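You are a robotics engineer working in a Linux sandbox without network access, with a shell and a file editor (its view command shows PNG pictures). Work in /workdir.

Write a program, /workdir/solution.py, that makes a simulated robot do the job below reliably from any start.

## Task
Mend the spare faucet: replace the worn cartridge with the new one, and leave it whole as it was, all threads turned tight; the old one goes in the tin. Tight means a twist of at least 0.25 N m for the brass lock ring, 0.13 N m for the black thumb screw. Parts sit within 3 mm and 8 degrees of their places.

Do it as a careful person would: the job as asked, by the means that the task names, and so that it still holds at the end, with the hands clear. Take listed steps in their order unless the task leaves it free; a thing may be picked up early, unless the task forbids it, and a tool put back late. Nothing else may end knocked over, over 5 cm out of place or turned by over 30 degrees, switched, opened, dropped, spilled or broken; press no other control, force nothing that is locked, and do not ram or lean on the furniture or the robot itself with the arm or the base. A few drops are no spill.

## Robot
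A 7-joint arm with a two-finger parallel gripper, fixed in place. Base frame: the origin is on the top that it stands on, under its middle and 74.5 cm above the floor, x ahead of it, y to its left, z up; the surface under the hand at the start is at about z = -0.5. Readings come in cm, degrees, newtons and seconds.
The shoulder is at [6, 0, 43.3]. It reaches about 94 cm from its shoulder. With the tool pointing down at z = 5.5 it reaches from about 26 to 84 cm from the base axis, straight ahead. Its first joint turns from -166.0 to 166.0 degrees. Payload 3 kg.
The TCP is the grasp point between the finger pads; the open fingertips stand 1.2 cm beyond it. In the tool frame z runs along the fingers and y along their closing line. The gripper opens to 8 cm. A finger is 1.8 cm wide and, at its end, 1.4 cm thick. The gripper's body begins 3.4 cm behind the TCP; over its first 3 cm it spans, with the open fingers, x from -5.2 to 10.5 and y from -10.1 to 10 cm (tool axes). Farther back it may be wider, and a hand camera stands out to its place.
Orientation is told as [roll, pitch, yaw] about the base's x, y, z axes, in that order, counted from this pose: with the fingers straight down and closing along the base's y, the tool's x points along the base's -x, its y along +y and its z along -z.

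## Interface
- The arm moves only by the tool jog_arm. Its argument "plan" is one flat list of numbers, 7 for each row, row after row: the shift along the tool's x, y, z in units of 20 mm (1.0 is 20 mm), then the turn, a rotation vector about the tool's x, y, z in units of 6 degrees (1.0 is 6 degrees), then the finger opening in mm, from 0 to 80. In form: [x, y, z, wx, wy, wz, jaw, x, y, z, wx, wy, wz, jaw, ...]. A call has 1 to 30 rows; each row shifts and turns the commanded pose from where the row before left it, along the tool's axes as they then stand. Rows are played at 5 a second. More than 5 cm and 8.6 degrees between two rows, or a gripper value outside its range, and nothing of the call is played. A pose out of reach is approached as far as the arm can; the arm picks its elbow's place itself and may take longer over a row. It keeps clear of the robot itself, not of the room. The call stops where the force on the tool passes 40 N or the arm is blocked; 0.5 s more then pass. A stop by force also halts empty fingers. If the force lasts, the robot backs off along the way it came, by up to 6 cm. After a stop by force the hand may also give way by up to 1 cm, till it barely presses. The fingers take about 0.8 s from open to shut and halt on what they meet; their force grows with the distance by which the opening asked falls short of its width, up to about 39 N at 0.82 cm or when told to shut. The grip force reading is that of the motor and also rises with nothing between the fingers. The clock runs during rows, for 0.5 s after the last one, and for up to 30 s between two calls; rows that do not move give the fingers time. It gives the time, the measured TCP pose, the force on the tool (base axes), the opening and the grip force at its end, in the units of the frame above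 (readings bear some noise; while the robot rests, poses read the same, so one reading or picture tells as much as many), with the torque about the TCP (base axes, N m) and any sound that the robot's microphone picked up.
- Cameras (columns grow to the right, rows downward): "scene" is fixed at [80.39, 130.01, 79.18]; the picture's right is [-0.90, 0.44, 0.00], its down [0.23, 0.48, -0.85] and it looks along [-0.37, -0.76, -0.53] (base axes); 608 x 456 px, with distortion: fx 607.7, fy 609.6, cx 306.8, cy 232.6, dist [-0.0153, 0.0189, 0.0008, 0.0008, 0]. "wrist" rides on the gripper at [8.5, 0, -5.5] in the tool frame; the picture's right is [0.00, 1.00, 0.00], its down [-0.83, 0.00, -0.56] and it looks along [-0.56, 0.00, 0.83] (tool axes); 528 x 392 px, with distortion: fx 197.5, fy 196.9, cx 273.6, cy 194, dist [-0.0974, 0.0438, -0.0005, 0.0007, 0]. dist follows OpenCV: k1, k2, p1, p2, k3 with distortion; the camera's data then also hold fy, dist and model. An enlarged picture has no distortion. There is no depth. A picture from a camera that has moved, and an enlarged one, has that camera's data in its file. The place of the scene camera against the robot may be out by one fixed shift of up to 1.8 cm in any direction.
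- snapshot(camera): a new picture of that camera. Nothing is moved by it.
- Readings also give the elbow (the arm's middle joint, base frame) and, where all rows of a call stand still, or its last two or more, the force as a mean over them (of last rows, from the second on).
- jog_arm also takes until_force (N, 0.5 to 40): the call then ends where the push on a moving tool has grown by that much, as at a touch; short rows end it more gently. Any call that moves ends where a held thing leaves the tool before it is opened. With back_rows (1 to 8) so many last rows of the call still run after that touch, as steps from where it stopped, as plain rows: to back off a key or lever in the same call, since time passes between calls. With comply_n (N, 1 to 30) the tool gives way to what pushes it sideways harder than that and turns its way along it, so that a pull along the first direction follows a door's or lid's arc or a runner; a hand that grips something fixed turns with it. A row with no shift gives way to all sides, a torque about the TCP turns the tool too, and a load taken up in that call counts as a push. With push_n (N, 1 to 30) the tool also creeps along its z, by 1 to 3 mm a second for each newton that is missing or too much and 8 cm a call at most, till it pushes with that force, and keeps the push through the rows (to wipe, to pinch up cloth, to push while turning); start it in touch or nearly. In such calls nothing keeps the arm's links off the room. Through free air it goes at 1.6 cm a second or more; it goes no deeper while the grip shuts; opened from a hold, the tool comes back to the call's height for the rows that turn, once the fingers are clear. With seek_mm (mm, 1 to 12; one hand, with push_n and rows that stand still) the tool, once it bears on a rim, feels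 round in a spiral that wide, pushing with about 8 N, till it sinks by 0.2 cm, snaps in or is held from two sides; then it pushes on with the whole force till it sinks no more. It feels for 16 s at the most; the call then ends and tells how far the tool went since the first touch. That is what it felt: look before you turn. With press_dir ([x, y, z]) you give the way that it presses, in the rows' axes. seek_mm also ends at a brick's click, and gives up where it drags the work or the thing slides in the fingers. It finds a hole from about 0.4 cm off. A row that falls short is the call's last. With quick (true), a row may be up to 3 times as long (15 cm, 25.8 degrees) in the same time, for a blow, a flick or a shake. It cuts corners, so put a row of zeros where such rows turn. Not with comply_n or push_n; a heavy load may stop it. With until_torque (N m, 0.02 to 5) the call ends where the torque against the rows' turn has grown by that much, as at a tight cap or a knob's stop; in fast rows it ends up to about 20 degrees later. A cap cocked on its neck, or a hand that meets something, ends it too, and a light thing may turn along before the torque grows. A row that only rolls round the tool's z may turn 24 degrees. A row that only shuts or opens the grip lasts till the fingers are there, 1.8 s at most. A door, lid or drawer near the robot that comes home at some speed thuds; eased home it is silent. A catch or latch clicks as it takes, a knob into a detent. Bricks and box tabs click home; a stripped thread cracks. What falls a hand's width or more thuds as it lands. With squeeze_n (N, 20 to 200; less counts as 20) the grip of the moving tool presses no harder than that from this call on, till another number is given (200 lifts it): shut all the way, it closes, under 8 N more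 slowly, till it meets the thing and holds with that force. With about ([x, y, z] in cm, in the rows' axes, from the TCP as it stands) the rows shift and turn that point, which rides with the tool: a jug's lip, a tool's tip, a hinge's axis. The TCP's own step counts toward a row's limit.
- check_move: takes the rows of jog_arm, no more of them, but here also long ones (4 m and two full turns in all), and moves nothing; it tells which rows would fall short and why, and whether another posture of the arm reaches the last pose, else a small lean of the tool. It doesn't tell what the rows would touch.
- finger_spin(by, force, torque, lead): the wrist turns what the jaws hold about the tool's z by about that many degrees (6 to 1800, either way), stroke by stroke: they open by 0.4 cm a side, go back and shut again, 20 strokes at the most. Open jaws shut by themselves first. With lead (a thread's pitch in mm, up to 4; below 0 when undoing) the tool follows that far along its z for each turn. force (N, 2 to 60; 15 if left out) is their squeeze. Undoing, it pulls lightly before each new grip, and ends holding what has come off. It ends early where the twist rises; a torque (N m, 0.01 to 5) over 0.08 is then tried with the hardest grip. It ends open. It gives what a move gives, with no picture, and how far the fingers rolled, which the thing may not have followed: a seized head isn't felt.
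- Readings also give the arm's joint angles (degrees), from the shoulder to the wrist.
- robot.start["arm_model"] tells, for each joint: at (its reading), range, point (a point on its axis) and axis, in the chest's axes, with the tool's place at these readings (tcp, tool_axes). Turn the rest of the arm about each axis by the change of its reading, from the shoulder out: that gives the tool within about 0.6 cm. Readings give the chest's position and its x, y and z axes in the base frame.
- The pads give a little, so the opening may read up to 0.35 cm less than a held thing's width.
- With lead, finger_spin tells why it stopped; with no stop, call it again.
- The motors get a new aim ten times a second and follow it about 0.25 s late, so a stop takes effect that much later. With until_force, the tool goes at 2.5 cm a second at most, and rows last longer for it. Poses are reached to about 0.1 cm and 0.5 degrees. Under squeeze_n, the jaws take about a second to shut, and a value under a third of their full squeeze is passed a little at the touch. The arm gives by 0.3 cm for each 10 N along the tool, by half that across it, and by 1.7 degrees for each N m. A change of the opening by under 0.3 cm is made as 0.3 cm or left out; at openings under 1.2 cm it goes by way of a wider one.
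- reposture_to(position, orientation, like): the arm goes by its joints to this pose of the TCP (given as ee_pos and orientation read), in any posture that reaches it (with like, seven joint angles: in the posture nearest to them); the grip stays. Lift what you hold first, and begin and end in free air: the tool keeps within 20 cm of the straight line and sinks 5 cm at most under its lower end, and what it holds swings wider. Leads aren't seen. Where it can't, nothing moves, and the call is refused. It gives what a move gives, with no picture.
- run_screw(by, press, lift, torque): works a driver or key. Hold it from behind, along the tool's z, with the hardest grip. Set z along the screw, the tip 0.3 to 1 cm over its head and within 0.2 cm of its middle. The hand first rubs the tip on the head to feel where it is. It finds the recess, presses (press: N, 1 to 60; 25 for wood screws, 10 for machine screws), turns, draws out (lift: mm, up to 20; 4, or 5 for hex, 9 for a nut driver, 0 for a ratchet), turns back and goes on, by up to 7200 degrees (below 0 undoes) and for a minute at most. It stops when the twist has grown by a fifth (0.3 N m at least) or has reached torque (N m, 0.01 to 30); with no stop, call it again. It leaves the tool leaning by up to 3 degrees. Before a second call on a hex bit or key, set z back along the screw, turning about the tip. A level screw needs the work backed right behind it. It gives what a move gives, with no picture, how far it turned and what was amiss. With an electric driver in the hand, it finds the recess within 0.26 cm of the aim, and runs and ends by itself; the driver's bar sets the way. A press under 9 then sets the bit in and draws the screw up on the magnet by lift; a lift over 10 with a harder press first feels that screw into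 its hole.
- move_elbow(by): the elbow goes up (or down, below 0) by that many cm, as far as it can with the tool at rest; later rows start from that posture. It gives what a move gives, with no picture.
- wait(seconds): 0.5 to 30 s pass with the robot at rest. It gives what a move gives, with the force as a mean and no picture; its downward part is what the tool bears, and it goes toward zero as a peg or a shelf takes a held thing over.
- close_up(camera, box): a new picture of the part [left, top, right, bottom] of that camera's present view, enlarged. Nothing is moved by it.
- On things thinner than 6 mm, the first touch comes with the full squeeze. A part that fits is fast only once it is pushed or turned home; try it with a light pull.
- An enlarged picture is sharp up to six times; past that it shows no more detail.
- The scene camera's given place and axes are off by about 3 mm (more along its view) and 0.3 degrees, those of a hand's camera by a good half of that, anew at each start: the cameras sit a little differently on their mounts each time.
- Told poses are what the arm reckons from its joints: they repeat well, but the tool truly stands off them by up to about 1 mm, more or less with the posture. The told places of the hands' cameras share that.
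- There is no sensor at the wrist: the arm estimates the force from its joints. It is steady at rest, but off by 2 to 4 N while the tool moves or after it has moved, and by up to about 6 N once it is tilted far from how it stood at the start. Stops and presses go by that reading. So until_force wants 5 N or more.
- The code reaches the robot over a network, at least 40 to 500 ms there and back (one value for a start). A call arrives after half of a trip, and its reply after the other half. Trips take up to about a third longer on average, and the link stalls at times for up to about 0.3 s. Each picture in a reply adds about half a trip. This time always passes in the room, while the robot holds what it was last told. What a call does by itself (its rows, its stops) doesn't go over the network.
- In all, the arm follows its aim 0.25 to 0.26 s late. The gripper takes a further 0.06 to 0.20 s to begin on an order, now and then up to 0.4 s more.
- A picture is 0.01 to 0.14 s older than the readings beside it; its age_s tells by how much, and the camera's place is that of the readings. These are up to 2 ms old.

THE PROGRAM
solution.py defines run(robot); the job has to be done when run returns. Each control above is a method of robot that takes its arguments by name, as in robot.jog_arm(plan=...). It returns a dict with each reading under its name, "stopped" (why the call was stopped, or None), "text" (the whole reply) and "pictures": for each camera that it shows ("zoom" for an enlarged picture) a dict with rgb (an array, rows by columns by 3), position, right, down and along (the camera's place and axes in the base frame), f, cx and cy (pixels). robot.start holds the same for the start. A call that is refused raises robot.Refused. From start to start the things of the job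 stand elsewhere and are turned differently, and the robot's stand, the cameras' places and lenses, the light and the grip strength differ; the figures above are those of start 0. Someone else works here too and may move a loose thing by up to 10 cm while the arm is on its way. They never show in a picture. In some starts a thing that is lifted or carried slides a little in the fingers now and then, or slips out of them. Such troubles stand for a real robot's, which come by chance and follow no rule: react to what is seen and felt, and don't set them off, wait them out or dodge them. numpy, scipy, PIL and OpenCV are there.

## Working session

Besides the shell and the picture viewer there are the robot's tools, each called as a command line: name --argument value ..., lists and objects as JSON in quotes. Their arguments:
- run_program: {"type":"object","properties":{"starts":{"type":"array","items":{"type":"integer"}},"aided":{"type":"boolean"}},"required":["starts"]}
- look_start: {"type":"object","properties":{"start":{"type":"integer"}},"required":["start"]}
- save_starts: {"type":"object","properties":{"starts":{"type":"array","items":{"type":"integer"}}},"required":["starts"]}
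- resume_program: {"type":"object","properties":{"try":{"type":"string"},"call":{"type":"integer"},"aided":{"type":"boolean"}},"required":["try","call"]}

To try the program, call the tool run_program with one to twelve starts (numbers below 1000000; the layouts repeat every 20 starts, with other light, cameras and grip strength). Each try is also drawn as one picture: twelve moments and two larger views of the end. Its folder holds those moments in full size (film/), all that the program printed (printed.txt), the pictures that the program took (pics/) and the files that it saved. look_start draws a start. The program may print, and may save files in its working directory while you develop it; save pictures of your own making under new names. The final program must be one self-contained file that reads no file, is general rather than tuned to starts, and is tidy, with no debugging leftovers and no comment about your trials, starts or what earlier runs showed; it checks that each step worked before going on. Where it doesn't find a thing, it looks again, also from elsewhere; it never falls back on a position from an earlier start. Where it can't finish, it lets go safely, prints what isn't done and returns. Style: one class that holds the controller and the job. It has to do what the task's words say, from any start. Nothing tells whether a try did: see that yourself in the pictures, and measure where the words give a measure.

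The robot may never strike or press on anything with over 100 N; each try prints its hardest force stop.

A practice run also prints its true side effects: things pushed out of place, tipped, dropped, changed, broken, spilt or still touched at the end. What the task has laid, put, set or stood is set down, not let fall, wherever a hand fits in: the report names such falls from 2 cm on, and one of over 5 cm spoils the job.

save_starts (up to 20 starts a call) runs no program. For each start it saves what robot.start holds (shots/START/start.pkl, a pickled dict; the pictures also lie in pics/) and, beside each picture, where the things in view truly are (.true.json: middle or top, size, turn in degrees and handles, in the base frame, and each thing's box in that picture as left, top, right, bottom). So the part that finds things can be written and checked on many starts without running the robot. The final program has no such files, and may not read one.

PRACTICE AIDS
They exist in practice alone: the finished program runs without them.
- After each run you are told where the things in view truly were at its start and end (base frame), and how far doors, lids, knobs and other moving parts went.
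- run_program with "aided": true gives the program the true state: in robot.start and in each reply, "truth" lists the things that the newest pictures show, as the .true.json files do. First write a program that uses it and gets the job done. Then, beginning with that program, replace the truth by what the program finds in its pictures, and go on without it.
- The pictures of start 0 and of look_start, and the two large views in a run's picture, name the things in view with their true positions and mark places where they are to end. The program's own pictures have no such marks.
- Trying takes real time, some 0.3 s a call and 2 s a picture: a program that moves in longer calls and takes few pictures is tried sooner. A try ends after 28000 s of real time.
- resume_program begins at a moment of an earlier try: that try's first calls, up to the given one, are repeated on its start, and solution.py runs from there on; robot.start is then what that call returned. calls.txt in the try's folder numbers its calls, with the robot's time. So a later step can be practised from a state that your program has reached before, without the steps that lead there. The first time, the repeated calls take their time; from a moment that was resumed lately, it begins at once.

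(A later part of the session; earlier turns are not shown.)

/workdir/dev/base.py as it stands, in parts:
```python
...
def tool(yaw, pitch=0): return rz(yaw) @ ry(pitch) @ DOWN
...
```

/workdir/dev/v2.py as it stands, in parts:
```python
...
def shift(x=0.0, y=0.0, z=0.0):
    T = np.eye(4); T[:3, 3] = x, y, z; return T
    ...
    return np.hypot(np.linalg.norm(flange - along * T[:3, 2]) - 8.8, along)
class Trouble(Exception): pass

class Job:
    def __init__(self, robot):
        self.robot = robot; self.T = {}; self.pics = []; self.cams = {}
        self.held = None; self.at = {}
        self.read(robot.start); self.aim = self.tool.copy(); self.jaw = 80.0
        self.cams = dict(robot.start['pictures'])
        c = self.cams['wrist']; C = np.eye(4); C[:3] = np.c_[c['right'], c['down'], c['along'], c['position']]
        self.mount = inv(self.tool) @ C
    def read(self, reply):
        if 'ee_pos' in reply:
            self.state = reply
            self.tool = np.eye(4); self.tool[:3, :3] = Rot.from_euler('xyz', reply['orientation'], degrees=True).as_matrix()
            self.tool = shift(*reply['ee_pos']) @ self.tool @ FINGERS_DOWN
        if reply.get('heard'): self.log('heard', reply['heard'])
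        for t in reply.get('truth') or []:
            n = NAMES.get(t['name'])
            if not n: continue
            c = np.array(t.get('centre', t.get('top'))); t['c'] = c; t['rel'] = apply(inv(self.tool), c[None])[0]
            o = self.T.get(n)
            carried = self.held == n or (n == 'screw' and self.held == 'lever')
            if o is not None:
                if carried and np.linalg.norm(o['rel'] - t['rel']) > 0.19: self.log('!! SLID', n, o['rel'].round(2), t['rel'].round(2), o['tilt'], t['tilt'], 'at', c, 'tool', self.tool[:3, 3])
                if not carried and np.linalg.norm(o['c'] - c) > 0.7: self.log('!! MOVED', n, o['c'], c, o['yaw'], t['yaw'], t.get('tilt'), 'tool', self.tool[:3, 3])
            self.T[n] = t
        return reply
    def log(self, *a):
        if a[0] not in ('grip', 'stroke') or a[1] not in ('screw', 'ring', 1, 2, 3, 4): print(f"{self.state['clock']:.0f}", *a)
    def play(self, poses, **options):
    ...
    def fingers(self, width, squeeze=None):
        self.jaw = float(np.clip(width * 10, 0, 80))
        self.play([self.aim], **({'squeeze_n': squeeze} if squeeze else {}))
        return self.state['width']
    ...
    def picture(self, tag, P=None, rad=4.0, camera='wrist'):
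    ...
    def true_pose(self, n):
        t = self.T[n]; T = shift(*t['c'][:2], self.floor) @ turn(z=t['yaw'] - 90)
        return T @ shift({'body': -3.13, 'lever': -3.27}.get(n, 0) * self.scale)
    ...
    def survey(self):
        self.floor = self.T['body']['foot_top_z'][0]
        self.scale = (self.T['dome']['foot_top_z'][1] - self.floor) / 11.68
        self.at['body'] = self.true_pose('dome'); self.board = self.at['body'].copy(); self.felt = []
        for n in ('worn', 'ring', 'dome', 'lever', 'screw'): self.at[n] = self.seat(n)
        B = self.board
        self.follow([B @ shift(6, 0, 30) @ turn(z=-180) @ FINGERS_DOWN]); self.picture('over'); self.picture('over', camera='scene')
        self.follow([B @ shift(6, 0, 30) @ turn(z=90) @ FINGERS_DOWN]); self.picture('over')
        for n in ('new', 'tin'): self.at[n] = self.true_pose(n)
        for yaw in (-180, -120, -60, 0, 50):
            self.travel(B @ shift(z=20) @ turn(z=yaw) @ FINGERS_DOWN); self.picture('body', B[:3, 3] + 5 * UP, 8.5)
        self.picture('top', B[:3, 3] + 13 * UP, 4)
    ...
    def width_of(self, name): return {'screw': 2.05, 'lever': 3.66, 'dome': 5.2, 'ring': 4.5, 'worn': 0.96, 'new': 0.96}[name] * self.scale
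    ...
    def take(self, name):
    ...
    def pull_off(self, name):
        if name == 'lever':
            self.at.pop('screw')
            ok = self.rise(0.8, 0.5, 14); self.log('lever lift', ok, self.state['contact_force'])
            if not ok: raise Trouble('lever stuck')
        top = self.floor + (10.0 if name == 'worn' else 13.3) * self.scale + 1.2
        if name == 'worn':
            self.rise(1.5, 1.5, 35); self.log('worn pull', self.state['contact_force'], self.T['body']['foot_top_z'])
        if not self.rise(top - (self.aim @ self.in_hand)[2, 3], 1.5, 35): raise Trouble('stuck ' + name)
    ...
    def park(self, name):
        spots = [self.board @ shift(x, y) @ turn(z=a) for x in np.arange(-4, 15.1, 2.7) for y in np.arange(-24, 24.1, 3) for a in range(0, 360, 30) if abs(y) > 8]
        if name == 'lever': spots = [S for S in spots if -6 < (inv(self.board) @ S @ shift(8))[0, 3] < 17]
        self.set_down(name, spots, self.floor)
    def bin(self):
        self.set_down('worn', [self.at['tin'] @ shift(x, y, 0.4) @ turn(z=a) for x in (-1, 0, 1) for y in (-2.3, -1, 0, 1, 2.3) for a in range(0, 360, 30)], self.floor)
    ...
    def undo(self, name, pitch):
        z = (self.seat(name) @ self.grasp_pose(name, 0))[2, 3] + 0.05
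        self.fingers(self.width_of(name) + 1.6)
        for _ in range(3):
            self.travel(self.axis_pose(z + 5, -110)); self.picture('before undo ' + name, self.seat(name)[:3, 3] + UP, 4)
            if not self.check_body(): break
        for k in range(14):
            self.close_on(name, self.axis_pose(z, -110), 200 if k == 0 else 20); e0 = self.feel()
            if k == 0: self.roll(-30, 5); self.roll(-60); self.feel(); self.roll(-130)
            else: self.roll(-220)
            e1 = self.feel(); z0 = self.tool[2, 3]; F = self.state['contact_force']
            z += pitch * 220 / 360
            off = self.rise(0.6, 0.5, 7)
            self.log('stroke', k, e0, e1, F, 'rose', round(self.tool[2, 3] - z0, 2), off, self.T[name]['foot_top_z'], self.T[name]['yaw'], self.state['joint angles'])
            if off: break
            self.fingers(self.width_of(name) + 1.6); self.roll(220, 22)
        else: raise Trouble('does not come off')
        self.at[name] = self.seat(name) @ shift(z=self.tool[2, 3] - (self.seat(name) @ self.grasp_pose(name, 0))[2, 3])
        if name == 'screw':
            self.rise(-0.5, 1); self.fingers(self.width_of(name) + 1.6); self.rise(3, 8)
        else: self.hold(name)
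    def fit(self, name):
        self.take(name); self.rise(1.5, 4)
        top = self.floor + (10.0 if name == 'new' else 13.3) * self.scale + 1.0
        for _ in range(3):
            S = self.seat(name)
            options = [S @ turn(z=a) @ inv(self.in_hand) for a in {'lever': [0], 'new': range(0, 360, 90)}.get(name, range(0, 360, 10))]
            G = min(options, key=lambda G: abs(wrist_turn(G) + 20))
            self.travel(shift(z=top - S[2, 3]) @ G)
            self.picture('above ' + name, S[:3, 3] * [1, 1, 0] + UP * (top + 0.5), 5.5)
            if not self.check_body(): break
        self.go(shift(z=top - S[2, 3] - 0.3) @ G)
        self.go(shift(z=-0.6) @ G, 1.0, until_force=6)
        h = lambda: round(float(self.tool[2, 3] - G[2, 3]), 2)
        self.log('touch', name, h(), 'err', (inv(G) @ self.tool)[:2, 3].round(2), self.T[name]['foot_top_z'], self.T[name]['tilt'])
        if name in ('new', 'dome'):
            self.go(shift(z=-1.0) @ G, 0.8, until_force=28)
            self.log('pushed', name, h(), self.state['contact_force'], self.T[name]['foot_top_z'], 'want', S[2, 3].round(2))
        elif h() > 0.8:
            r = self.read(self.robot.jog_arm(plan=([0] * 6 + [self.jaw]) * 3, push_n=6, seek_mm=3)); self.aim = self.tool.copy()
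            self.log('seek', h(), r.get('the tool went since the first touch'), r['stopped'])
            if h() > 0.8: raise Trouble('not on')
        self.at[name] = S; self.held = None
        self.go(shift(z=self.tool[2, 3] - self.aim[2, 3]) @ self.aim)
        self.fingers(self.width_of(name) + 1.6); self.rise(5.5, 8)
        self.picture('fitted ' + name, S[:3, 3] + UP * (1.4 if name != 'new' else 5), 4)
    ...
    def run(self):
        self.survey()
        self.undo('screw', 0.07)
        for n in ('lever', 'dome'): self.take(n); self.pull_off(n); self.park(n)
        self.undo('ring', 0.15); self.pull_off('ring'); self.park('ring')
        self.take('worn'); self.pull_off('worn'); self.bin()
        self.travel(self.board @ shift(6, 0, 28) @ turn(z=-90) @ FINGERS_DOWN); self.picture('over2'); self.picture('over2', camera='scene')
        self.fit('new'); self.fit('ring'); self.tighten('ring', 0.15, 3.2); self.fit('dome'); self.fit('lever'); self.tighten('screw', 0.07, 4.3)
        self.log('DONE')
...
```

```bash
cd /workdir; for s in 5 9 12; do echo "== $s"; ls -l --time-style=full-iso runs/019_start$s/printed.txt; grep -v '^ *$' runs/019_start$s/printed.txt | cut -c1-220; done
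```

```text
== 5
-rw-r--r-- 1 agent agent 4308 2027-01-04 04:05:54.566217167 +0000 runs/019_start5/printed.txt
54 stroke 0 0.02 -0.01 [-4.1, 0.6, 2.7] rose 0.0 False [13.3, 15.8] 37.0 [-40.5, 23.6, 36.0, 142.3, -36.4, 22.3, -129.8]
103 approach lever lean 0 wrist 47 gap 14.3 up 4.0
110 grip lever 3.74 32.5 [0.3, -0.1, -0.8] err [-0.01 -0.02  0.04]
113 !! SLID screw [ 0.1 -0.  -0.6] [ 0.   -0.01 -0.41] 0 4 at [52.   1.3 15.4] tool [51.99  1.3  14.99]
113 lever lift True [0.0, -1.0, -4.0]
115 park lever [14.9 15. ] gap 3.6 wrist -67
123 set down lever 0.08
127 approach dome lean 0 wrist 7 gap 12.0 up 4.0
137 grip dome 5.28 31.7 [1.6, -0.6, -0.3] err [-0.01  0.   -0.02]
141 heard pop
141 park dome [ -1.3 -15. ] gap 1.3 wrist 8
149 set down dome 0.02
170 stroke 0 0.0 -0.01 [-2.1, -2.4, 3.3] rose 0.0 False [9.7, 11.5] 44.0 [-48.6, 37.7, 40.8, 136.6, -62.8, 26.7, -110.9]
226 stroke 5 0.01 -0.04 [-0.1, 0.4, 1.2] rose 0.48 True [10.6, 12.4] 63.0 [-49.5, 35.9, 42.1, 137.5, -60.7, 27.0, -112.4]
230 park ring [ 1.4 12. ] gap 1.5 wrist -11
240 set down ring 0.09
244 approach worn lean 0 wrist -43 gap 13.5 up 4.0
251 grip worn 0.98 32.3 [1.1, -0.2, -1.3] err [ 0.02  0.   -0.07]
253 worn pull [0.1, -1.4, -11.2] [0.2, 10.6]
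256 park worn [  9.2 -20.3] gap 7.4 wrist 9
264 set down worn 0.38
273 approach new lean 0 wrist -43 gap 2.6 up 4.0
280 grip new 0.98 32.0 [1.0, -0.2, 0.5] err [ 0.02 -0.02  0.05]
285 !! SLID new [ 0.07 -0.01  3.1 ] [0.03 0.01 3.49] 0 0 at [51.9  1.3 14.9] tool [51.94  1.29 18.39]
289 touch new 3.37 err [-0.05  0.01] [9.7, 17.1] 0
295 pushed new 0.33 [0.4, -1.6, -1.3] [6.7, 14.0] want 6.62
299 approach ring lean 0 wrist -33 gap 2.7 up 4.0
310 !! SLID ring [-0.05 -0.02  0.73] [-0.07 -0.42 10.57] 0 0 at [40.2  1.4  1.1] tool [40.03  1.71 11.67]
310 !! STOP stopped in row 4: the held thing left the tool; the commanded pose is now the measured one []
310 TROUBLE stopped on the way
== 9
-rw-r--r-- 1 agent agent 5955 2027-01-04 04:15:28.298244595 +0000 runs/019_start9/printed.txt
64 stroke 0 0.01 -0.0 [1.3, -0.8, -0.6] rose 0.0 False [12.5, 14.9] 51.0 [-37.0, 20.1, 36.3, 150.0, -42.0, 17.8, -124.6]
128 stroke 5 -0.03 0.02 [-2.3, 0.2, -0.5] rose 0.0 False [12.8, 15.1] 70.0 [-38.7, 20.2, 37.9, 150.0, -42.3, 18.4, -124.5]
141 stroke 6 0.01 -0.0 [-4.1, 0.3, 1.6] rose 0.0 False [12.8, 15.1] -71.0 [-38.5, 20.1, 37.8, 150.1, -41.9, 18.4, -125.2]
154 stroke 7 0.01 -0.03 [-0.1, 0.2, 1.5] rose 0.54 True [13.4, 15.7] 149.0 [-39.9, 19.0, 39.5, 150.5, -39.4, 18.8, -126.6]
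160 approach lever lean 0 wrist 48 gap 12.8 up 4.0
168 grip lever 3.48 34.7 [0.7, 0.0, 1.3] err [0.01 0.01 0.08]
171 !! SLID screw [-0.02 -0.01 -0.58] [-0.02  0.02 -0.27] 0 2 at [46.8  5.5 14.5] tool [46.82  5.48 14.23]
171 lever lift True [-0.7, -1.7, -1.8]
173 park lever [14.9  9. ] gap 2.6 wrist -66
183 set down lever 0.05
189 approach dome lean 0 wrist 8 gap 11.5 up 4.0
199 grip dome 4.92 35.1 [-1.6, -1.3, 0.3] err [ 0.05 -0.   -0.03]
204 heard pop
204 park dome [14.9 -9. ] gap 2.0 wrist -69
214 set down dome 0.21
237 stroke 0 -0.02 0.0 [-1.6, -1.9, 2.7] rose 0.0 False [9.3, 11.0] -119.0 [-42.2, 33.2, 37.3, 144.0, -67.6, 21.0, -106.1]
281 park ring [ -1.3 -15. ] gap 1.2 wrist -100
295 set down ring 0.05
302 approach worn lean 0 wrist -42 gap 11.8 up 4.0
310 grip worn 0.89 35.2 [-0.8, -0.4, 3.2] err [ 0.04  0.03 -0.01]
313 worn pull [-2.7, 0.7, -14.0] [0.4, 10.1]
316 park worn [  8.6 -20.2] gap 7.4 wrist 9
320 !! SLID worn [-0.01 -0.03  3.08] [ 0.02 -0.02  3.29] 0 0 at [64.9 17.8  7.5] tool [64.88 17.81 10.79]
325 set down worn 0.57
336 approach new lean 12 wrist 32 gap 2.9 up 4.0
348 grip new 0.89 35.2 [0.3, -1.6, 0.5] err [-0.03  0.07  0.04]
358 touch new 3.07 err [0.7  0.01] [9.5, 16.3] 0
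365 pushed new -0.02 [-0.9, 1.1, 1.7] [6.4, 13.3] want 6.4
371 approach ring lean 0 wrist -121 gap 1.8 up 4.0
397 touch ring 0.41 err [ 0.06 -0.01] [9.6, 11.2] 0
422 tighten 0 [0.08, -0.03, -0.15] -0.03 [9.5, 11.1] -143.0 -170.0
441 tighten 1 [-0.06, -0.1, -0.22] -0.13 [9.4, 11.1] 9.0 -170.0
459 tighten 2 [-0.07, -0.14, -0.14] -0.12 [9.3, 11.0] 160.0 -170.0
478 tighten 3 [-0.11, 0.01, -0.1] -0.07 [9.2, 10.9] -49.0 -170.0
495 tighten 4 [0.57, 0.68] 0.62 [9.2, 10.8] 127.0 -170.0
500 approach dome lean 0 wrist -69 gap 2.0 up 4.0
510 grip dome 4.88 34.9 [-1.6, 0.2, 2.8] err [ 0.01  0.02 -0.05]
524 touch dome 0.27 err [0.02 0.06] [9.1, 11.8] 0
527 heard snap
527 pushed dome 0.14 [-0.7, -2.2, 0.4] [9.0, 11.7] want 8.99
533 approach lever lean 0 wrist -66 gap 2.6 up 4.0
542 grip lever 3.48 35.2 [-1.3, 0.8, 1.4] err [-0.02  0.08 -0.01]
555 !! SLID screw [ 0.12 -0.02 -0.19] [ 0.14 -0.02 -0.47] 0 0 at [46.8  5.4 14. ] tool [46.75  5.53 13.53]
555 touch lever 0.02 err [-0.04  0.05] [11.8, 14.5] 0
579 tighten 0 [-0.04, -0.06, -0.19] -0.1 [12.8, 15.1] -58.0 -170.0
597 tighten 1 [-0.03, -0.04, -0.07] -0.05 [12.8, 15.1] 95.0 -170.0
616 tighten 2 [-0.18, -0.13, -0.11] -0.14 [12.7, 15.0] -113.0 -170.0
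635 tighten 3 [-0.11, -0.07, -0.02] -0.07 [12.7, 15.0] 38.0 -170.0
653 tighten 4 [-0.01, 0.0, -0.04] -0.02 [12.6, 14.9] -171.0 -170.0
671 tighten 5 [-0.18, 0.02, -0.02] -0.06 [12.6, 14.9] -19.0 -171.0
690 tighten 6 [-0.19, -0.08, -0.08] -0.12 [12.5, 14.9] 133.0 -171.0
708 tighten 7 [0.05, -0.09, -0.04] -0.03 [12.5, 14.8] -76.0 -171.0
726 tighten 8 [-0.16, 0.09, 0.15] 0.03 [12.5, 14.8] -127.0 -171.0
744 tighten 9 [0.18, -0.04, -0.12] 0.01 [12.5, 14.8] -128.0 -171.0
763 tighten 10 [0.05, 0.12, 0.16] 0.11 [12.5, 14.8] -130.0 -171.0
770 DONE
== 12
-rw-r--r-- 1 agent agent 5121 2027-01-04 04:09:16.874226839 +0000 runs/019_start12/printed.txt
55 stroke 0 0.02 -0.01 [-1.1, -2.5, 0.9] rose 0.0 False [12.6, 14.9] -178.0 [18.2, 30.6, 46.7, 140.7, -53.5, 27.2, -117.4]
95 approach lever lean 0 wrist 51 gap 11.6 up 4.0
102 grip lever 3.53 40.2 [0.9, 0.2, 1.2] err [0.08 0.01 0.02]
104 !! SLID screw [-0.03 -0.   -0.51] [-0.12  0.02 -0.3 ] 0 4 at [19.3 43.6 14.5] tool [19.42 43.6  14.2 ]
104 lever lift True [-0.4, 1.3, -3.1]
107 park lever [14.9 12. ] gap 3.2 wrist -92
113 !! SLID lever [-3.23 -0.02  0.45] [-3.25 -0.17  0.78] 4 7 at [ 4.7 36.9  2.5] tool [ 2.45 34.54  3.27]
113 !! SLID screw [-0.08 -0.03 -0.26] [-0.22 -0.01 -0.13] 4 7 at [ 2.6 34.7  3.4] tool [ 2.45 34.54  3.27]
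116 set down lever 0.22
120 approach dome lean 0 wrist -9 gap 9.0 up 4.0
129 grip dome 4.98 39.4 [1.8, 0.5, 0.7] err [ 0.05 -0.   -0.01]
134 heard pop
134 park dome [ -1.3 -15. ] gap 1.5 wrist -99
143 set down dome -0.01
164 stroke 0 -0.03 0.03 [2.4, -1.5, 1.2] rose 0.0 False [9.1, 10.8] 119.0 [20.1, 40.0, 42.7, 136.4, -66.9, 28.1, -108.4]
215 park ring [4.1 9. ] gap 0.9 wrist -45
225 set down ring -0.0
230 approach worn lean 0 wrist -39 gap 10.7 up 4.0
237 grip worn 0.91 39.6 [3.3, 0.0, 1.7] err [ 0.   -0.03 -0.  ]
240 worn pull [1.7, -1.6, -9.6] [0.2, 10.0]
243 park worn [  9.1 -20. ] gap 7.5 wrist 11
251 set down worn 0.38
260 approach new lean 12 wrist -5 gap 0.9 up 4.0
268 grip new 0.9 39.8 [1.6, 0.7, 1.3] err [0.01 0.03 0.  ]
276 touch new 2.94 err [0.67 0.01] [9.2, 16.1] 0
282 pushed new 0.03 [0.7, 0.2, 1.0] [6.3, 13.2] want 6.25
288 approach ring lean 0 wrist -44 gap 1.0 up 4.0
308 touch ring 0.43 err [-0.04 -0.04] [9.4, 11.1] 0
330 tighten 0 [-0.03, -0.1, 0.12] -0.0 [9.4, 11.1] -61.0 -101.0
346 tighten 1 [-0.06, 0.02, -0.02] -0.02 [9.3, 11.0] 91.0 -101.0
362 tighten 2 [0.0, -0.09, 0.0] -0.03 [9.2, 10.9] -119.0 -101.0
379 tighten 3 [-0.09, -0.01, -0.02] -0.04 [9.1, 10.8] 31.0 -101.0
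397 tighten 4 [-0.03, 0.17, 0.61, 0.47, 0.64, 0.6] 0.41 [9.1, 10.8] -128.0 -102.0
401 approach dome lean 0 wrist -119 gap 1.8 up 4.0
410 grip dome 4.96 39.8 [1.1, 0.6, 0.6] err [-0.06 -0.09 -0.01]
425 touch dome 0.12 err [-0.01  0.03] [9.0, 11.7] 0
427 heard snap
427 pushed dome -0.01 [1.1, -0.7, 0.6] [8.9, 11.6] want 8.87
432 approach lever lean 0 wrist -92 gap 3.3 up 4.0
441 grip lever 3.53 39.5 [-0.3, 1.1, 1.0] err [ 0.    0.09 -0.08]
449 !! SLID lever [-3.13 -0.16  0.66] [-3.04 -0.53  0.85] 0 3 at [16.5 44.7 15.1] tool [19.38 43.6  15.94]
452 touch lever 1.75 err [0.03 0.  ] [12.9, 16.0] 3
458 seek 1.59 [-0.21, 0.06, -0.17] stopped in row 3: it sank and bears again, or is held from two sides; the commanded pose is now the measured one
458 TROUBLE not on
```

```bash
cd /workdir && python3 - << 'EOF'
s=open('dev/v2.py').read()
s=s.replace("self.floor = self.T['body']['foot_top_z'][0]","self.floor = self.T['new' if 'new' in self.T else 'body']['foot_top_z'][0]")
s=s.replace("""                    self.aim = self.tool.copy()
                return False""","""                    self.aim = self.tool.copy()
                    if 'left the tool' in (reply['stopped'] or ''): raise Lost()
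                return False""")
s=s.replace("class Trouble(Exception): pass","class Trouble(Exception): pass\nclass Lost(Exception): pass")
s=s.replace("""            self.fingers(self.width_of(name) + 1.6)
            if done: break""","""            m0 = self.state['moment'][2]; self.play([self.aim]); m1 = self.state['moment'][2]
            self.fingers(self.width_of(name) + 1.6); m2 = self.state['moment'][2]
            self.log('   twist', m0, m1, m2, round(m0 - m2, 2))
            if done or (name == 'screw' and m0 - m2 > 0.15): break""")
s=s.replace("""        for n in ('lever', 'dome'): self.take(n); self.pull_off(n); self.park(n)
        self.undo('ring', 0.15); self.pull_off('ring'); self.park('ring')
        self.take('worn'); self.pull_off('worn'); self.bin()""","""        for n in ('lever', 'dome', 'ring', 'worn'):
            for k in range(3):
                try:
                    if n == 'ring' and k == 0: self.undo('ring', 0.15)
                    else: self.take(n)
                    self.pull_off(n); self.bin() if n == 'worn' else self.park(n)
                    break
                except Lost: self.lost(n)""")
s=s.replace("    def fit(self, name):\n","""    def lost(self, n):
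        self.held = None; self.read(self.robot.wait(seconds=2))
        self.picture('lost ' + n); self.picture('lost ' + n, camera='scene'); self.picture('lost ' + n, self.T[n]['c'], 7)
        self.log('!! LOST', n, self.state['width'], self.T[n], self.T['screw']['c'], self.T['screw']['tilt'])
        if self.T[n]['tilt'] > 5: raise Trouble('fell over')
        self.at[n] = self.true_pose(n) @ shift(z=self.T[n]['foot_top_z'][0] - self.floor)
    def fit(self, name):
        for k in range(3):
            try: return self.fit1(name)
            except Lost: self.lost(name)
    def fit1(self, name):
""")
s=s.replace("self.at.pop('screw')","self.at.pop('screw', 0)")
s=s.replace("if carried and np.linalg.norm(o['rel'] - t['rel']) > 0.19:","if carried and n != 'screw' and (np.linalg.norm(o['rel'] - t['rel']) > 0.19 or abs(o['tilt'] - t['tilt']) > 2):")
open('dev/v2.py','w').write(s)
EOF
cp dev/v2.py solution.py; python3 -c "import ast;ast.parse(open('solution.py').read())"
```

```text
(no output)
```

run_program --starts '[2,3,4,6,7,8,10,11,13,14,16,19]' --aided true

```text
start 2: the program ran to its end; ended at 690 s after 437 calls; force stops 0; side effects: none; picture: runs/020_start2/film.png
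truly, at the start (base frame, cm): new cartridge middle [51.4, 17.1, 3.8], turned 82.0 degrees; tap lever middle [54.6, 31.7, 13.1], turned -141.0 degrees; chrome dome middle [56.6, 29.2, 10.3], turned -141.0 degrees; black thumb screw middle [56.6, 29.2, 13.6], turned -141.0 degrees; scrap top [67.7, 49.6, 0.8], turned -141.0 degrees; tap leaflet middle [69.7, 10.2, 13.1], turned -140.0 degrees
truly, at the end (base frame, cm): tap lever middle [54.8, 31.6, 13.1], turned -143.0 degrees; chrome dome middle [56.7, 29.1, 10.3], turned -178.0 degrees; black thumb screw middle [56.7, 29.1, 13.6], turned -30.0 degrees; worn cartridge middle [65.8, 48.1, 4.2], turned -111.0 degrees; scrap top [67.7, 49.7, 0.8], turned -141.0 degrees; spare faucet middle [54.9, 31.5, 5.2], turned -143.0 degrees; tap parts board middle [53.4, 33.4, 0.0], turned -141.0 degrees; tap leaflet middle [69.7, 10.2, 13.1], turned -140.0 degrees; tin middle [67.7, 49.7, 1.8], turned -141.0 degrees

start 3: the program ran to its end; ended at 690 s after 449 calls; force stops 0; side effects: none; picture: runs/020_start3/film.png
truly, at the start (base frame, cm): new cartridge middle [25.8, 16.5, 3.7], turned -78.0 degrees; tap lever middle [43.5, 32.7, 13.3], turned -141.0 degrees; chrome dome middle [45.5, 30.2, 10.4], turned -141.0 degrees; black thumb screw middle [45.5, 30.2, 13.8], turned -36.0 degrees; scrap top [55.4, 50.1, 0.7], turned -141.0 degrees; spare faucet middle [43.6, 32.6, 5.2], turned -141.0 degrees; tap parts board middle [42.2, 34.3, -0.2], turned -141.0 degrees
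truly, at the end (base frame, cm): tap lever middle [43.6, 32.8, 13.3], turned -145.0 degrees; chrome dome middle [45.5, 30.2, 10.5], turned -173.0 degrees; black thumb screw middle [45.5, 30.2, 13.8], turned -53.0 degrees; worn cartridge middle [55.6, 50.0, 4.1], turned -81.0 degrees; scrap top [55.5, 50.1, 0.7], turned -141.0 degrees; spare faucet middle [43.7, 32.7, 5.2], turned -144.0 degrees; tap parts board middle [42.3, 34.4, -0.2], turned -141.0 degrees; tap leaflet middle [58.8, 7.6, 12.7], turned -131.0 degrees; tin middle [55.5, 50.1, 1.6], turned -141.0 degrees

start 4: the program ran to its end; ended at 468 s after 302 calls; force stops 0; side effects: bt lever is still touched; picture: runs/020_start4/film.png
truly, at the start (base frame, cm): new cartridge middle [32.4, 30.0, 4.1], turned -84.0 degrees; tap lever middle [42.3, 45.1, 13.4], turned -128.0 degrees; chrome dome middle [44.8, 43.1, 10.7], turned -128.0 degrees; black thumb screw middle [44.8, 43.1, 14.1], turned -108.0 degrees; scrap top [50.3, 64.8, 1.1], turned -128.0 degrees
truly, at the end (base frame, cm): tap lever middle [42.8, 44.6, 15.0], turned -130.0 degrees; chrome dome middle [44.7, 43.0, 11.6], turned -160.0 degrees; black thumb screw middle [45.3, 42.6, 15.4], turned -89.0 degrees; worn cartridge middle [49.8, 63.9, 4.6], turned -68.0 degrees; scrap top [50.3, 64.9, 1.1], turned -128.0 degrees; spare faucet middle [42.4, 45.2, 5.6], turned -137.0 degrees; tap parts board middle [40.6, 46.4, 0.3], turned -128.0 degrees; tap leaflet middle [64.8, 29.3, 13.9], turned -129.0 degrees; tin middle [50.3, 64.9, 2.0], turned -128.0 degrees

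start 6: the program ran to its end; ended at 685 s after 431 calls; force stops 0; side effects: none; picture: runs/020_start6/film.png
truly, at the start (base frame, cm): new cartridge middle [30.3, 30.7, 3.3], turned 91.0 degrees; tap lever middle [35.4, 40.3, 12.5], turned -125.0 degrees; chrome dome middle [38.0, 38.4, 9.8], turned -125.0 degrees; black thumb screw middle [38.0, 38.4, 13.2], turned 169.0 degrees; scrap top [42.5, 60.8, 0.3], turned -125.0 degrees; spare faucet middle [35.6, 40.2, 4.7], turned -125.0 degrees; tap parts board middle [33.7, 41.5, -0.5], turned -125.0 degrees
truly, at the end (base frame, cm): tap lever middle [35.5, 40.4, 12.6], turned -128.0 degrees; chrome dome middle [38.0, 38.4, 9.8], turned -161.0 degrees; black thumb screw middle [38.0, 38.4, 13.1], turned 39.0 degrees; worn cartridge middle [42.5, 60.9, 3.7], turned -65.0 degrees; scrap top [42.6, 60.9, 0.3], turned -125.0 degrees; spare faucet middle [35.7, 40.3, 4.7], turned -130.0 degrees; tap parts board middle [33.8, 41.5, -0.5], turned -125.0 degrees; tap leaflet middle [57.7, 21.1, 11.8], turned -127.0 degrees; tin middle [42.6, 60.9, 1.2], turned -125.0 degrees

start 7: the program ran to its end; ended at 534 s after 333 calls; force stops 0; side effects: none; picture: runs/020_start7/film.png
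truly, at the start (base frame, cm): new cartridge middle [42.2, 12.8, 4.3], turned 106.0 degrees; tap lever middle [50.6, 25.5, 13.9], turned -143.0 degrees; chrome dome middle [52.6, 22.9, 11.1], turned -143.0 degrees; black thumb screw middle [52.6, 22.9, 14.6], turned 8.0 degrees; scrap top [63.1, 42.0, 1.2], turned -143.0 degrees; spare faucet middle [50.7, 25.4, 5.8], turned -143.0 degrees; tap parts board middle [49.4, 27.1, 0.3], turned -143.0 degrees
truly, at the end (base frame, cm): tap lever middle [50.6, 25.5, 13.9], turned -144.0 degrees; chrome dome middle [52.6, 22.8, 11.1], turned -146.0 degrees; black thumb screw middle [52.6, 22.8, 14.8], turned 38.0 degrees; worn cartridge middle [63.1, 42.0, 4.7], turned -113.0 degrees; scrap top [63.1, 42.0, 1.2], turned -143.0 degrees; spare faucet middle [50.8, 25.3, 5.8], turned -144.0 degrees; tap parts board middle [49.5, 27.1, 0.3], turned -143.0 degrees; tap leaflet middle [67.6, 2.3, 13.1], turned -155.0 degrees; tin middle [63.1, 42.0, 2.0], turned -143.0 degrees

start 8: the program ran to its end; ended at 629 s after 409 calls; force stops 0; side effects: none; picture: runs/020_start8/film.png
truly, at the start (base frame, cm): new cartridge middle [33.9, 27.0, 4.3], turned 116.0 degrees; tap lever middle [48.2, 40.5, 14.2], turned -139.0 degrees; chrome dome middle [50.4, 38.0, 11.2], turned -139.0 degrees; black thumb screw middle [50.4, 38.0, 14.7], turned -139.0 degrees; scrap top [59.7, 58.5, 1.1], turned -139.0 degrees; spare faucet middle [48.3, 40.4, 5.8], turned -139.0 degrees; tap parts board middle [46.9, 42.1, 0.2], turned -139.0 degrees
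truly, at the end (base frame, cm): tap lever middle [48.5, 40.7, 14.2], turned -143.0 degrees; chrome dome middle [50.5, 37.9, 11.2], turned -66.0 degrees; black thumb screw middle [50.5, 37.9, 14.7], turned -140.0 degrees; worn cartridge middle [57.9, 57.0, 4.7], turned -79.0 degrees; scrap top [59.7, 58.6, 1.1], turned -139.0 degrees; spare faucet middle [48.4, 40.4, 5.8], turned -140.0 degrees; tap parts board middle [46.9, 42.1, 0.2], turned -139.0 degrees; tap leaflet middle [65.3, 21.0, 12.9], turned -139.0 degrees; tin middle [59.7, 58.6, 2.1], turned -139.0 degrees

start 10: the program ran to its end; ended at 41 s after 23 calls; force stops 0; side effects: none; picture: runs/020_start10/film.png
truly, at the start (base frame, cm): new cartridge middle [11.0, 34.8, 3.6], turned -148.0 degrees; tap lever middle [8.9, 48.4, 13.5], turned -102.0 degrees; chrome dome middle [12.3, 47.7, 10.6], turned -102.0 degrees; black thumb screw middle [12.3, 47.7, 14.2], turned -110.0 degrees; scrap top [7.5, 70.6, 0.4], turned -102.0 degrees; spare faucet middle [9.1, 48.3, 5.1], turned -102.0 degrees; tap parts board middle [6.9, 48.8, -0.5], turned -102.0 degrees
truly, at the end (base frame, cm): new cartridge middle [11.0, 34.8, 3.6], turned -148.0 degrees; tap lever middle [8.9, 48.4, 13.5], turned -102.0 degrees; chrome dome middle [12.3, 47.7, 10.6], turned -102.0 degrees; black thumb screw middle [12.3, 47.7, 14.2], turned -110.0 degrees; scrap top [7.5, 70.6, 0.4], turned -102.0 degrees; spare faucet middle [9.1, 48.3, 5.1], turned -102.0 degrees; tap parts board middle [6.9, 48.8, -0.5], turned -102.0 degrees; tap leaflet middle [32.7, 36.3, 12.5], turned -104.0 degrees; tin middle [7.5, 70.6, 1.3], turned -102.0 degrees

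start 11: the program ran to its end; ended at 449 s after 314 calls; force stops 0; side effects: bt lever is still touched; picture: runs/020_start11/film.png
truly, at the start (base frame, cm): new cartridge middle [43.1, 17.2, 3.7], turned 125.0 degrees; tap lever middle [47.4, 28.9, 13.3], turned -142.0 degrees; chrome dome middle [49.4, 26.3, 10.5], turned -142.0 degrees; black thumb screw middle [49.4, 26.3, 14.0], turned -85.0 degrees; scrap top [59.9, 45.7, 0.5], turned -142.0 degrees; spare faucet middle [47.5, 28.7, 5.2], turned -142.0 degrees; tap parts board middle [46.2, 30.4, -0.3], turned -142.0 degrees
truly, at the end (base frame, cm): new cartridge middle [49.3, 26.2, 9.9], turned 123.0 degrees; tap lever middle [47.3, 28.8, 14.5], turned -142.0 degrees; brass lock ring middle [49.3, 26.1, 10.1], turned -143.0 degrees; chrome dome middle [49.4, 26.3, 11.4], turned -157.0 degrees; black thumb screw middle [28.6, 30.5, 1.1], turned 42.0 degrees; worn cartridge middle [59.9, 45.8, 4.1], turned -82.0 degrees; scrap top [59.9, 45.7, 0.5], turned -142.0 degrees; spare faucet middle [47.6, 28.8, 5.2], turned -148.0 degrees; tap parts board middle [46.2, 30.5, -0.3], turned -142.0 degrees; tin middle [59.9, 45.7, 1.4], turned -142.0 degrees; tap leaflet middle [68.0, 4.6, 12.8], turned -140.0 degrees

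start 13: the program ran to its end; ended at 701 s after 394 calls; force stops 0; side effects: none; picture: runs/020_start13/film.png
truly, at the start (base frame, cm): new cartridge middle [32.0, 13.5, 3.9], turned -140.0 degrees; tap lever middle [42.6, 27.5, 13.3], turned -142.0 degrees; chrome dome middle [44.6, 24.9, 10.5], turned -142.0 degrees; black thumb screw middle [44.6, 24.9, 14.0], turned -70.0 degrees; scrap top [55.6, 45.1, 0.8], turned -142.0 degrees; spare faucet middle [42.7, 27.3, 5.3], turned -142.0 degrees; tap parts board middle [41.3, 29.1, -0.1], turned -142.0 degrees; tap leaflet middle [53.3, 1.8, 13.4], turned -137.0 degrees
truly, at the end (base frame, cm): tap lever middle [43.0, 27.6, 13.4], turned -150.0 degrees; chrome dome middle [44.7, 24.8, 10.5], turned 112.0 degrees; black thumb screw middle [44.7, 24.8, 13.9], turned 51.0 degrees; worn cartridge middle [55.6, 45.2, 4.3], turned -82.0 degrees; scrap top [55.6, 45.2, 0.8], turned -142.0 degrees; spare faucet middle [42.9, 27.3, 5.3], turned -145.0 degrees; tap parts board middle [41.4, 29.2, -0.1], turned -142.0 degrees; tap leaflet middle [53.3, 1.8, 13.4], turned -137.0 degrees; tin middle [55.6, 45.2, 1.8], turned -142.0 degrees

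start 14: the program ran to its end; ended at 605 s after 405 calls; force stops 0; side effects: none; picture: runs/020_start14/film.png
truly, at the start (base frame, cm): new cartridge middle [46.0, 16.6, 3.7], turned -3.0 degrees; tap lever middle [54.0, 21.9, 13.1], turned -145.0 degrees; chrome dome middle [55.9, 19.3, 10.3], turned -145.0 degrees; black thumb screw middle [55.9, 19.3, 13.8], turned 174.0 degrees; scrap top [68.2, 39.0, 0.6], turned -145.0 degrees; spare faucet middle [54.1, 21.8, 5.2], turned -145.0 degrees; tap parts board middle [52.9, 23.5, -0.2], turned -145.0 degrees; tin middle [68.2, 39.0, 1.5], turned -145.0 degrees; tap leaflet middle [69.1, -2.4, 13.7], turned -154.0 degrees
truly, at the end (base frame, cm): tap lever middle [54.0, 21.8, 13.1], turned -146.0 degrees; chrome dome middle [55.9, 19.2, 10.3], turned 174.0 degrees; black thumb screw middle [55.9, 19.2, 13.9], turned -61.0 degrees; worn cartridge middle [68.1, 39.1, 4.1], turned -115.0 degrees; scrap top [68.2, 39.0, 0.6], turned -145.0 degrees; spare faucet middle [54.2, 21.7, 5.2], turned -147.0 degrees; tap parts board middle [52.9, 23.6, -0.2], turned -145.0 degrees; tap leaflet middle [69.1, -2.4, 13.7], turned -154.0 degrees; tin middle [68.2, 39.0, 1.5], turned -145.0 degrees

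start 16: the program ran to its end; ended at 344 s after 199 calls; force stops 0; side effects: bt nut is still touched; picture: runs/020_start16/film.png
truly, at the start (base frame, cm): new cartridge middle [35.9, 17.4, 3.9], turned 116.0 degrees; tap lever middle [48.7, 34.4, 13.6], turned -132.0 degrees; chrome dome middle [51.1, 32.2, 10.7], turned -132.0 degrees; black thumb screw middle [51.1, 32.2, 14.2], turned 2.0 degrees; scrap top [57.9, 53.7, 0.7], turned -132.0 degrees; spare faucet middle [48.8, 34.3, 5.4], turned -132.0 degrees; tap parts board middle [47.1, 35.8, -0.1], turned -132.0 degrees; tin middle [57.9, 53.7, 1.7], turned -132.0 degrees
truly, at the end (base frame, cm): new cartridge middle [53.8, 30.6, 11.5], turned 29.0 degrees; tap lever middle [34.1, 35.6, 1.7], turned 138.0 degrees; brass lock ring middle [53.5, 32.8, 15.6], turned -110.0 degrees; chrome dome middle [30.0, 27.0, 1.7], turned -133.0 degrees; black thumb screw middle [31.9, 33.1, 2.2], turned -70.0 degrees; worn cartridge middle [57.9, 53.7, 4.3], turned -102.0 degrees; scrap top [57.9, 53.7, 0.7], turned -132.0 degrees; spare faucet middle [52.0, 34.0, 6.1], turned -151.0 degrees; tap parts board middle [47.1, 35.8, -0.1], turned -132.0 degrees; tap leaflet middle [71.1, 13.5, 13.7], turned -141.0 degrees; tin middle [57.9, 53.7, 1.7], turned -132.0 degrees

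start 19: the program ran to its end; ended at 336 s after 199 calls; force stops 0; side effects: bt nut is still touched; picture: runs/020_start19/film.png
truly, at the start (base frame, cm): new cartridge middle [44.5, 25.9, 3.6], turned 103.0 degrees; tap lever middle [49.1, 40.6, 13.3], turned -133.0 degrees; chrome dome middle [51.5, 38.4, 10.3], turned -133.0 degrees; black thumb screw middle [51.5, 38.4, 13.8], turned -68.0 degrees; scrap top [58.6, 59.5, 0.5], turned -133.0 degrees
truly, at the end (base frame, cm): new cartridge middle [52.8, 36.6, 11.7], turned 49.0 degrees; tap lever middle [29.1, 34.7, 1.5], turned 167.0 degrees; brass lock ring middle [52.0, 37.7, 13.7], turned 16.0 degrees; chrome dome middle [34.2, 21.7, 1.5], turned 166.0 degrees; black thumb screw middle [28.3, 31.4, 2.0], turned 129.0 degrees; worn cartridge middle [57.1, 57.7, 4.0], turned -74.0 degrees; scrap top [58.6, 59.5, 0.5], turned -133.0 degrees; spare faucet middle [49.5, 40.0, 5.1], turned -136.0 degrees; tap parts board middle [47.6, 42.1, -0.4], turned -133.0 degrees; tap leaflet middle [69.7, 22.2, 12.4], turned -132.0 degrees; tin middle [58.6, 59.5, 1.4], turned -133.0 degrees
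```

```bash
cd /workdir; for s in 2 3 4 6 7 8 10 11 13 14 16 19; do echo "== $s $(ls -l --time-style=+%H:%M runs/020_start$s/printed.txt | awk '{print $6}')"; grep -E '!!|TROUBLE|DONE|seek|pushed|touch' runs/020_start$s/printed.txt | sed -e 's/ at \[.*//' -e 's/; the comm.*//' -e 's/  */ /g' | grep -vE 'touch (new|ring|dome)' | cut -c1-170; done
```

```text
== 2 04:32
340 !! body moved
352 pushed new 0.0 [-6.6, -4.4, 23.8] [6.4, 13.3] want 6.4
360 !! MOVED ring [41.8 18.9 1.2] [38.3 15.1 1.2] -32.0 -37.0 0 tool [41.85 19.04 7.43]
518 !! SLID dome [0.22 0.03 0.39] [ 0.38 -0. 0.12] 1 0
518 pushed dome -0.25 [-4.6, -4.5, 17.2] [9.0, 11.7] want 8.99
543 touch lever 0.08 err [-0.03 -0.13] [11.8, 14.5] 0
690 DONE
== 3 04:33
256 !! SLID ring [0.1 0.04 0.72] [-0.03 -0.15 0.67] 0 0
316 pushed new -0.04 [-1.0, -1.1, 19.8] [6.4, 13.4] want 6.36
493 !! SLID dome [ 0.14 -0.07 0.35] [ 0.22 -0.11 0.14] 0 7
493 pushed dome 0.37 [-0.3, -2.2, 3.7] [9.1, 12.7] want 9.02
515 !! SLID lever [3.29 0.06 0.33] [ 3.1 -0.07 0.34] 0 0
521 touch lever 1.48 err [ 0.03 -0.06] [13.4, 16.1] 0
526 seek 0.08 [-0.23, -0.03, -1.41] stopped in row 3: it sank and bears again, or is held from two sides
690 DONE
== 4 04:27
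208 !! SLID ring [0.12 0.07 0.72] [-0.05 -0.05 0.73] 0 0
233 !! SLID worn [-0.03 -0.08 3.04] [-0.05 -0.08 3.28] 1 0
265 pushed new -0.03 [-0.4, -4.8, 19.1] [6.7, 13.6] want 6.7
296 seek 0.32 [0.0, -0.12, -0.45] stopped in row 3: it sank and bears again, or is held from two sides
424 pushed dome 1.71 [-1.3, 0.2, 3.1] [11.0, 13.9] want 9.29
451 touch lever 1.73 err [-0.05 0.1 ] [13.9, 16.6] 0
468 seek 1.41 [0.27, -0.45, -0.3] None
468 TROUBLE not on
== 6 04:33
247 !! SLID ring [-0.04 0.03 0.67] [ 0.13 -0.07 0.59] 0 0
249 !! SLID ring [ 0.13 -0.07 0.59] [0.06 0.01 0.9 ] 0 2
314 !! SLID new [-0.03 0.01 3. ] [0.08 0.03 2.97] 0 3
314 pushed new 0.31 [-0.4, -1.6, 1.3] [6.1, 13.1] want 5.85
496 !! SLID dome [0.25 0.05 0.33] [0.27 0.07 0.03] 1 0
496 pushed dome -0.31 [-11.1, -7.1, 22.7] [8.4, 11.1] want 8.42
526 touch lever 1.42 err [0.09 0.09] [12.7, 15.4] 0
532 seek 0.04 [-0.17, -0.13, -1.36] stopped in row 3: it sank and bears again, or is held from two sides
685 DONE
== 7 04:29
162 !! SLID dome [-0.08 -0.05 0.39] [-0.04 0.01 0.74] 0 4
281 !! SLID worn [-0.02 -0.12 3.18] [ 0.03 -0.02 3.63] 0 0
316 pushed new 0.06 [-1.1, -0.6, 1.2] [7.0, 14.1] want 7.01
487 pushed dome 0.46 [0.3, 0.0, 0.5] [9.7, 12.5] want 9.7
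511 touch lever 0.08 err [-0.06 0. ] [12.6, 15.4] 0
534 DONE
== 8 04:31
297 pushed new 0.06 [-8.5, -3.9, 24.9] [7.0, 14.3] want 7.02
457 !! SLID dome [0.09 0.05 0.38] [ 0.22 -0.03 0.14] 0 0
457 pushed dome -0.25 [-5.3, -6.0, 19.5] [9.8, 12.6] want 9.75
481 touch lever 0.02 err [ 0.06 -0.03] [12.8, 15.6] 0
629 DONE
== 10 04:18
39 !! STOP stopped in row 3: the arm was blocked (forearm on something outside)
39 TROUBLE stopped on the way
== 11 04:27
253 !! SLID new [-0.02 -0.01 3.13] [0.05 0.02 3.49] 0 0
259 pushed new 0.32 [-0.9, -1.1, 0.8] [6.4, 13.6] want 6.36
408 !! SLID dome [-0.11 -0.02 0.31] [-0.16 0.01 0.31] 0 3
412 !! SLID dome [-0.16 0.01 0.31] [-0.12 0.09 0.22] 3 12
412 pushed dome 1.03 [-0.5, 1.6, -0.7] [9.5, 13.8] want 9.07
426 !! SLID lever [-3.33 -0.02 0.21] [-2.96 -0.11 8.87] 0 0
426 !! STOP stopped in row 3: the held thing left the tool
428 !! LOST lever 0.0 {'name': 'tap lever', 'centre': [31.3, 29.5, 1.5], 'size': [3.7, 10.3, 2.8], 'yaw': 158.0, 'tilt': 0, 'foot_top_z': [0.1, 2.9], 'c': array([31.3, 29
444 touch lever 1.37 err [0.06 0.04] [13.4, 16.2] 0
449 seek 1.04 [-0.11, 0.0, -0.33] stopped in row 3: it sank and bears again, or is held from two sides
449 TROUBLE not on
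== 13 04:33
330 pushed new 0.13 [-0.2, 0.8, -0.2] [6.5, 13.6] want 6.5
363 seek 0.27 [0.05, -0.14, -0.86] stopped in row 3: it sank and bears again, or is held from two sides
495 !! SLID dome [-0.13 -0.06 0.31] [-0.1 -0.01 0.25] 0 5
499 !! SLID dome [-0.1 -0.01 0.25] [-0.03 -0.04 0.19] 5 0
499 pushed dome -0.17 [-2.4, 1.6, -1.1] [9.1, 11.9] want 9.14
527 touch lever 1.4 err [0.04 0.01] [13.4, 16.2] 0
531 seek 0.05 [-0.12, -0.04, -1.33] stopped in row 3: it sank and bears again, or is held from two sides
700 DONE
== 14 04:30
320 pushed new 0.02 [-8.0, -4.9, 20.9] [6.3, 13.3] want 6.3
332 !! MOVED ring [54.7 36.7 1.1] [49.6 33.6 1.1] -55.0 -53.0 0 tool [54.65 36.74 7.34]
511 pushed dome -0.11 [-9.3, -1.1, 20.2] [8.9, 11.7] want 8.94
536 touch lever 0.01 err [0.02 0.07] [11.9, 14.6] 0
604 DONE
== 16 04:24
307 !! SLID new [-0.13 -0.05 3.12] [-0.03 -0.04 3.32] 0 0
312 !! SLID new [-0.03 -0.04 3.32] [ 0.06 -0.03 3.27] 0 3
312 pushed new 1.17 [2.0, 2.7, 0.6] [7.5, 14.8] want 6.56
333 !! MOVED new [51.2 32.3 11.2] [52.6 30.9 11.7] 48.0 30.0 8 tool [51.26 32.77 16.81]
333 !! SLID ring [-0.27 -0.07 0.67] [-0.32 -0.05 0.66] 0 3
333 !! MOVED body [48.8 34.3 5.4] [51.3 34.1 6.1] -132.0 -150.0 5 tool [51.26 32.77 16.81]
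333 !! SLID ring [-0.32 -0.05 0.66] [-0.32 -0.05 0.66] 3 7
333 !! body moved
335 !! MOVED new [52.7 30.9 11.7] [54. 30.4 11.7] 29.0 29.0 12 tool [52.78 31.59 16.46]
335 !! SLID ring [-0.32 -0.05 0.66] [-0.71 -0.02 0.42] 7 19
335 !! MOVED body [51.4 34.2 6. ] [52. 33.9 6.4] -151.0 -151.0 8 tool [52.78 31.59 16.46]
335 !! body moved
337 !! body moved
343 seek 5.1 [-0.36, 0.67, -0.22] None
343 TROUBLE not on
== 19 04:24
124 !! body moved
140 !! SLID lever [-3.12 0. 0.37] [-3.26 -0.23 0.37] 3 3
237 !! SLID ring [-0.06 0.17 0.69] [-0.19 -0.26 0.7 ] 0 0
261 !! SLID worn [ 0.14 -0.26 3.13] [ 0.29 -0.08 3.2 ] 0 0
287 !! SLID new [-0.73 -0. 3.26] [-0.82 -0.16 3.19] 0 0
287 !! body moved
295 pushed new 3.5 [-0.2, 0.4, 0.4] [9.8, 16.9] want 6.26
297 !! MOVED new [51.9 37.8 13.3] [51. 37.4 12.5] 43.0 43.0 17 tool [51.7 37.84 16.59]
314 !! MOVED new [51. 37.4 12.5] [52.8 36.6 11.7] 43.0 46.0 76 tool [51.57 37.69 15.77]
335 !! SLID ring [ 0.03 -0.14 0.59] [ 0.13 -0.21 0.58] 1 8
335 seek 3.68 [0.23, 0.11, -0.2] None
335 TROUBLE not on
```

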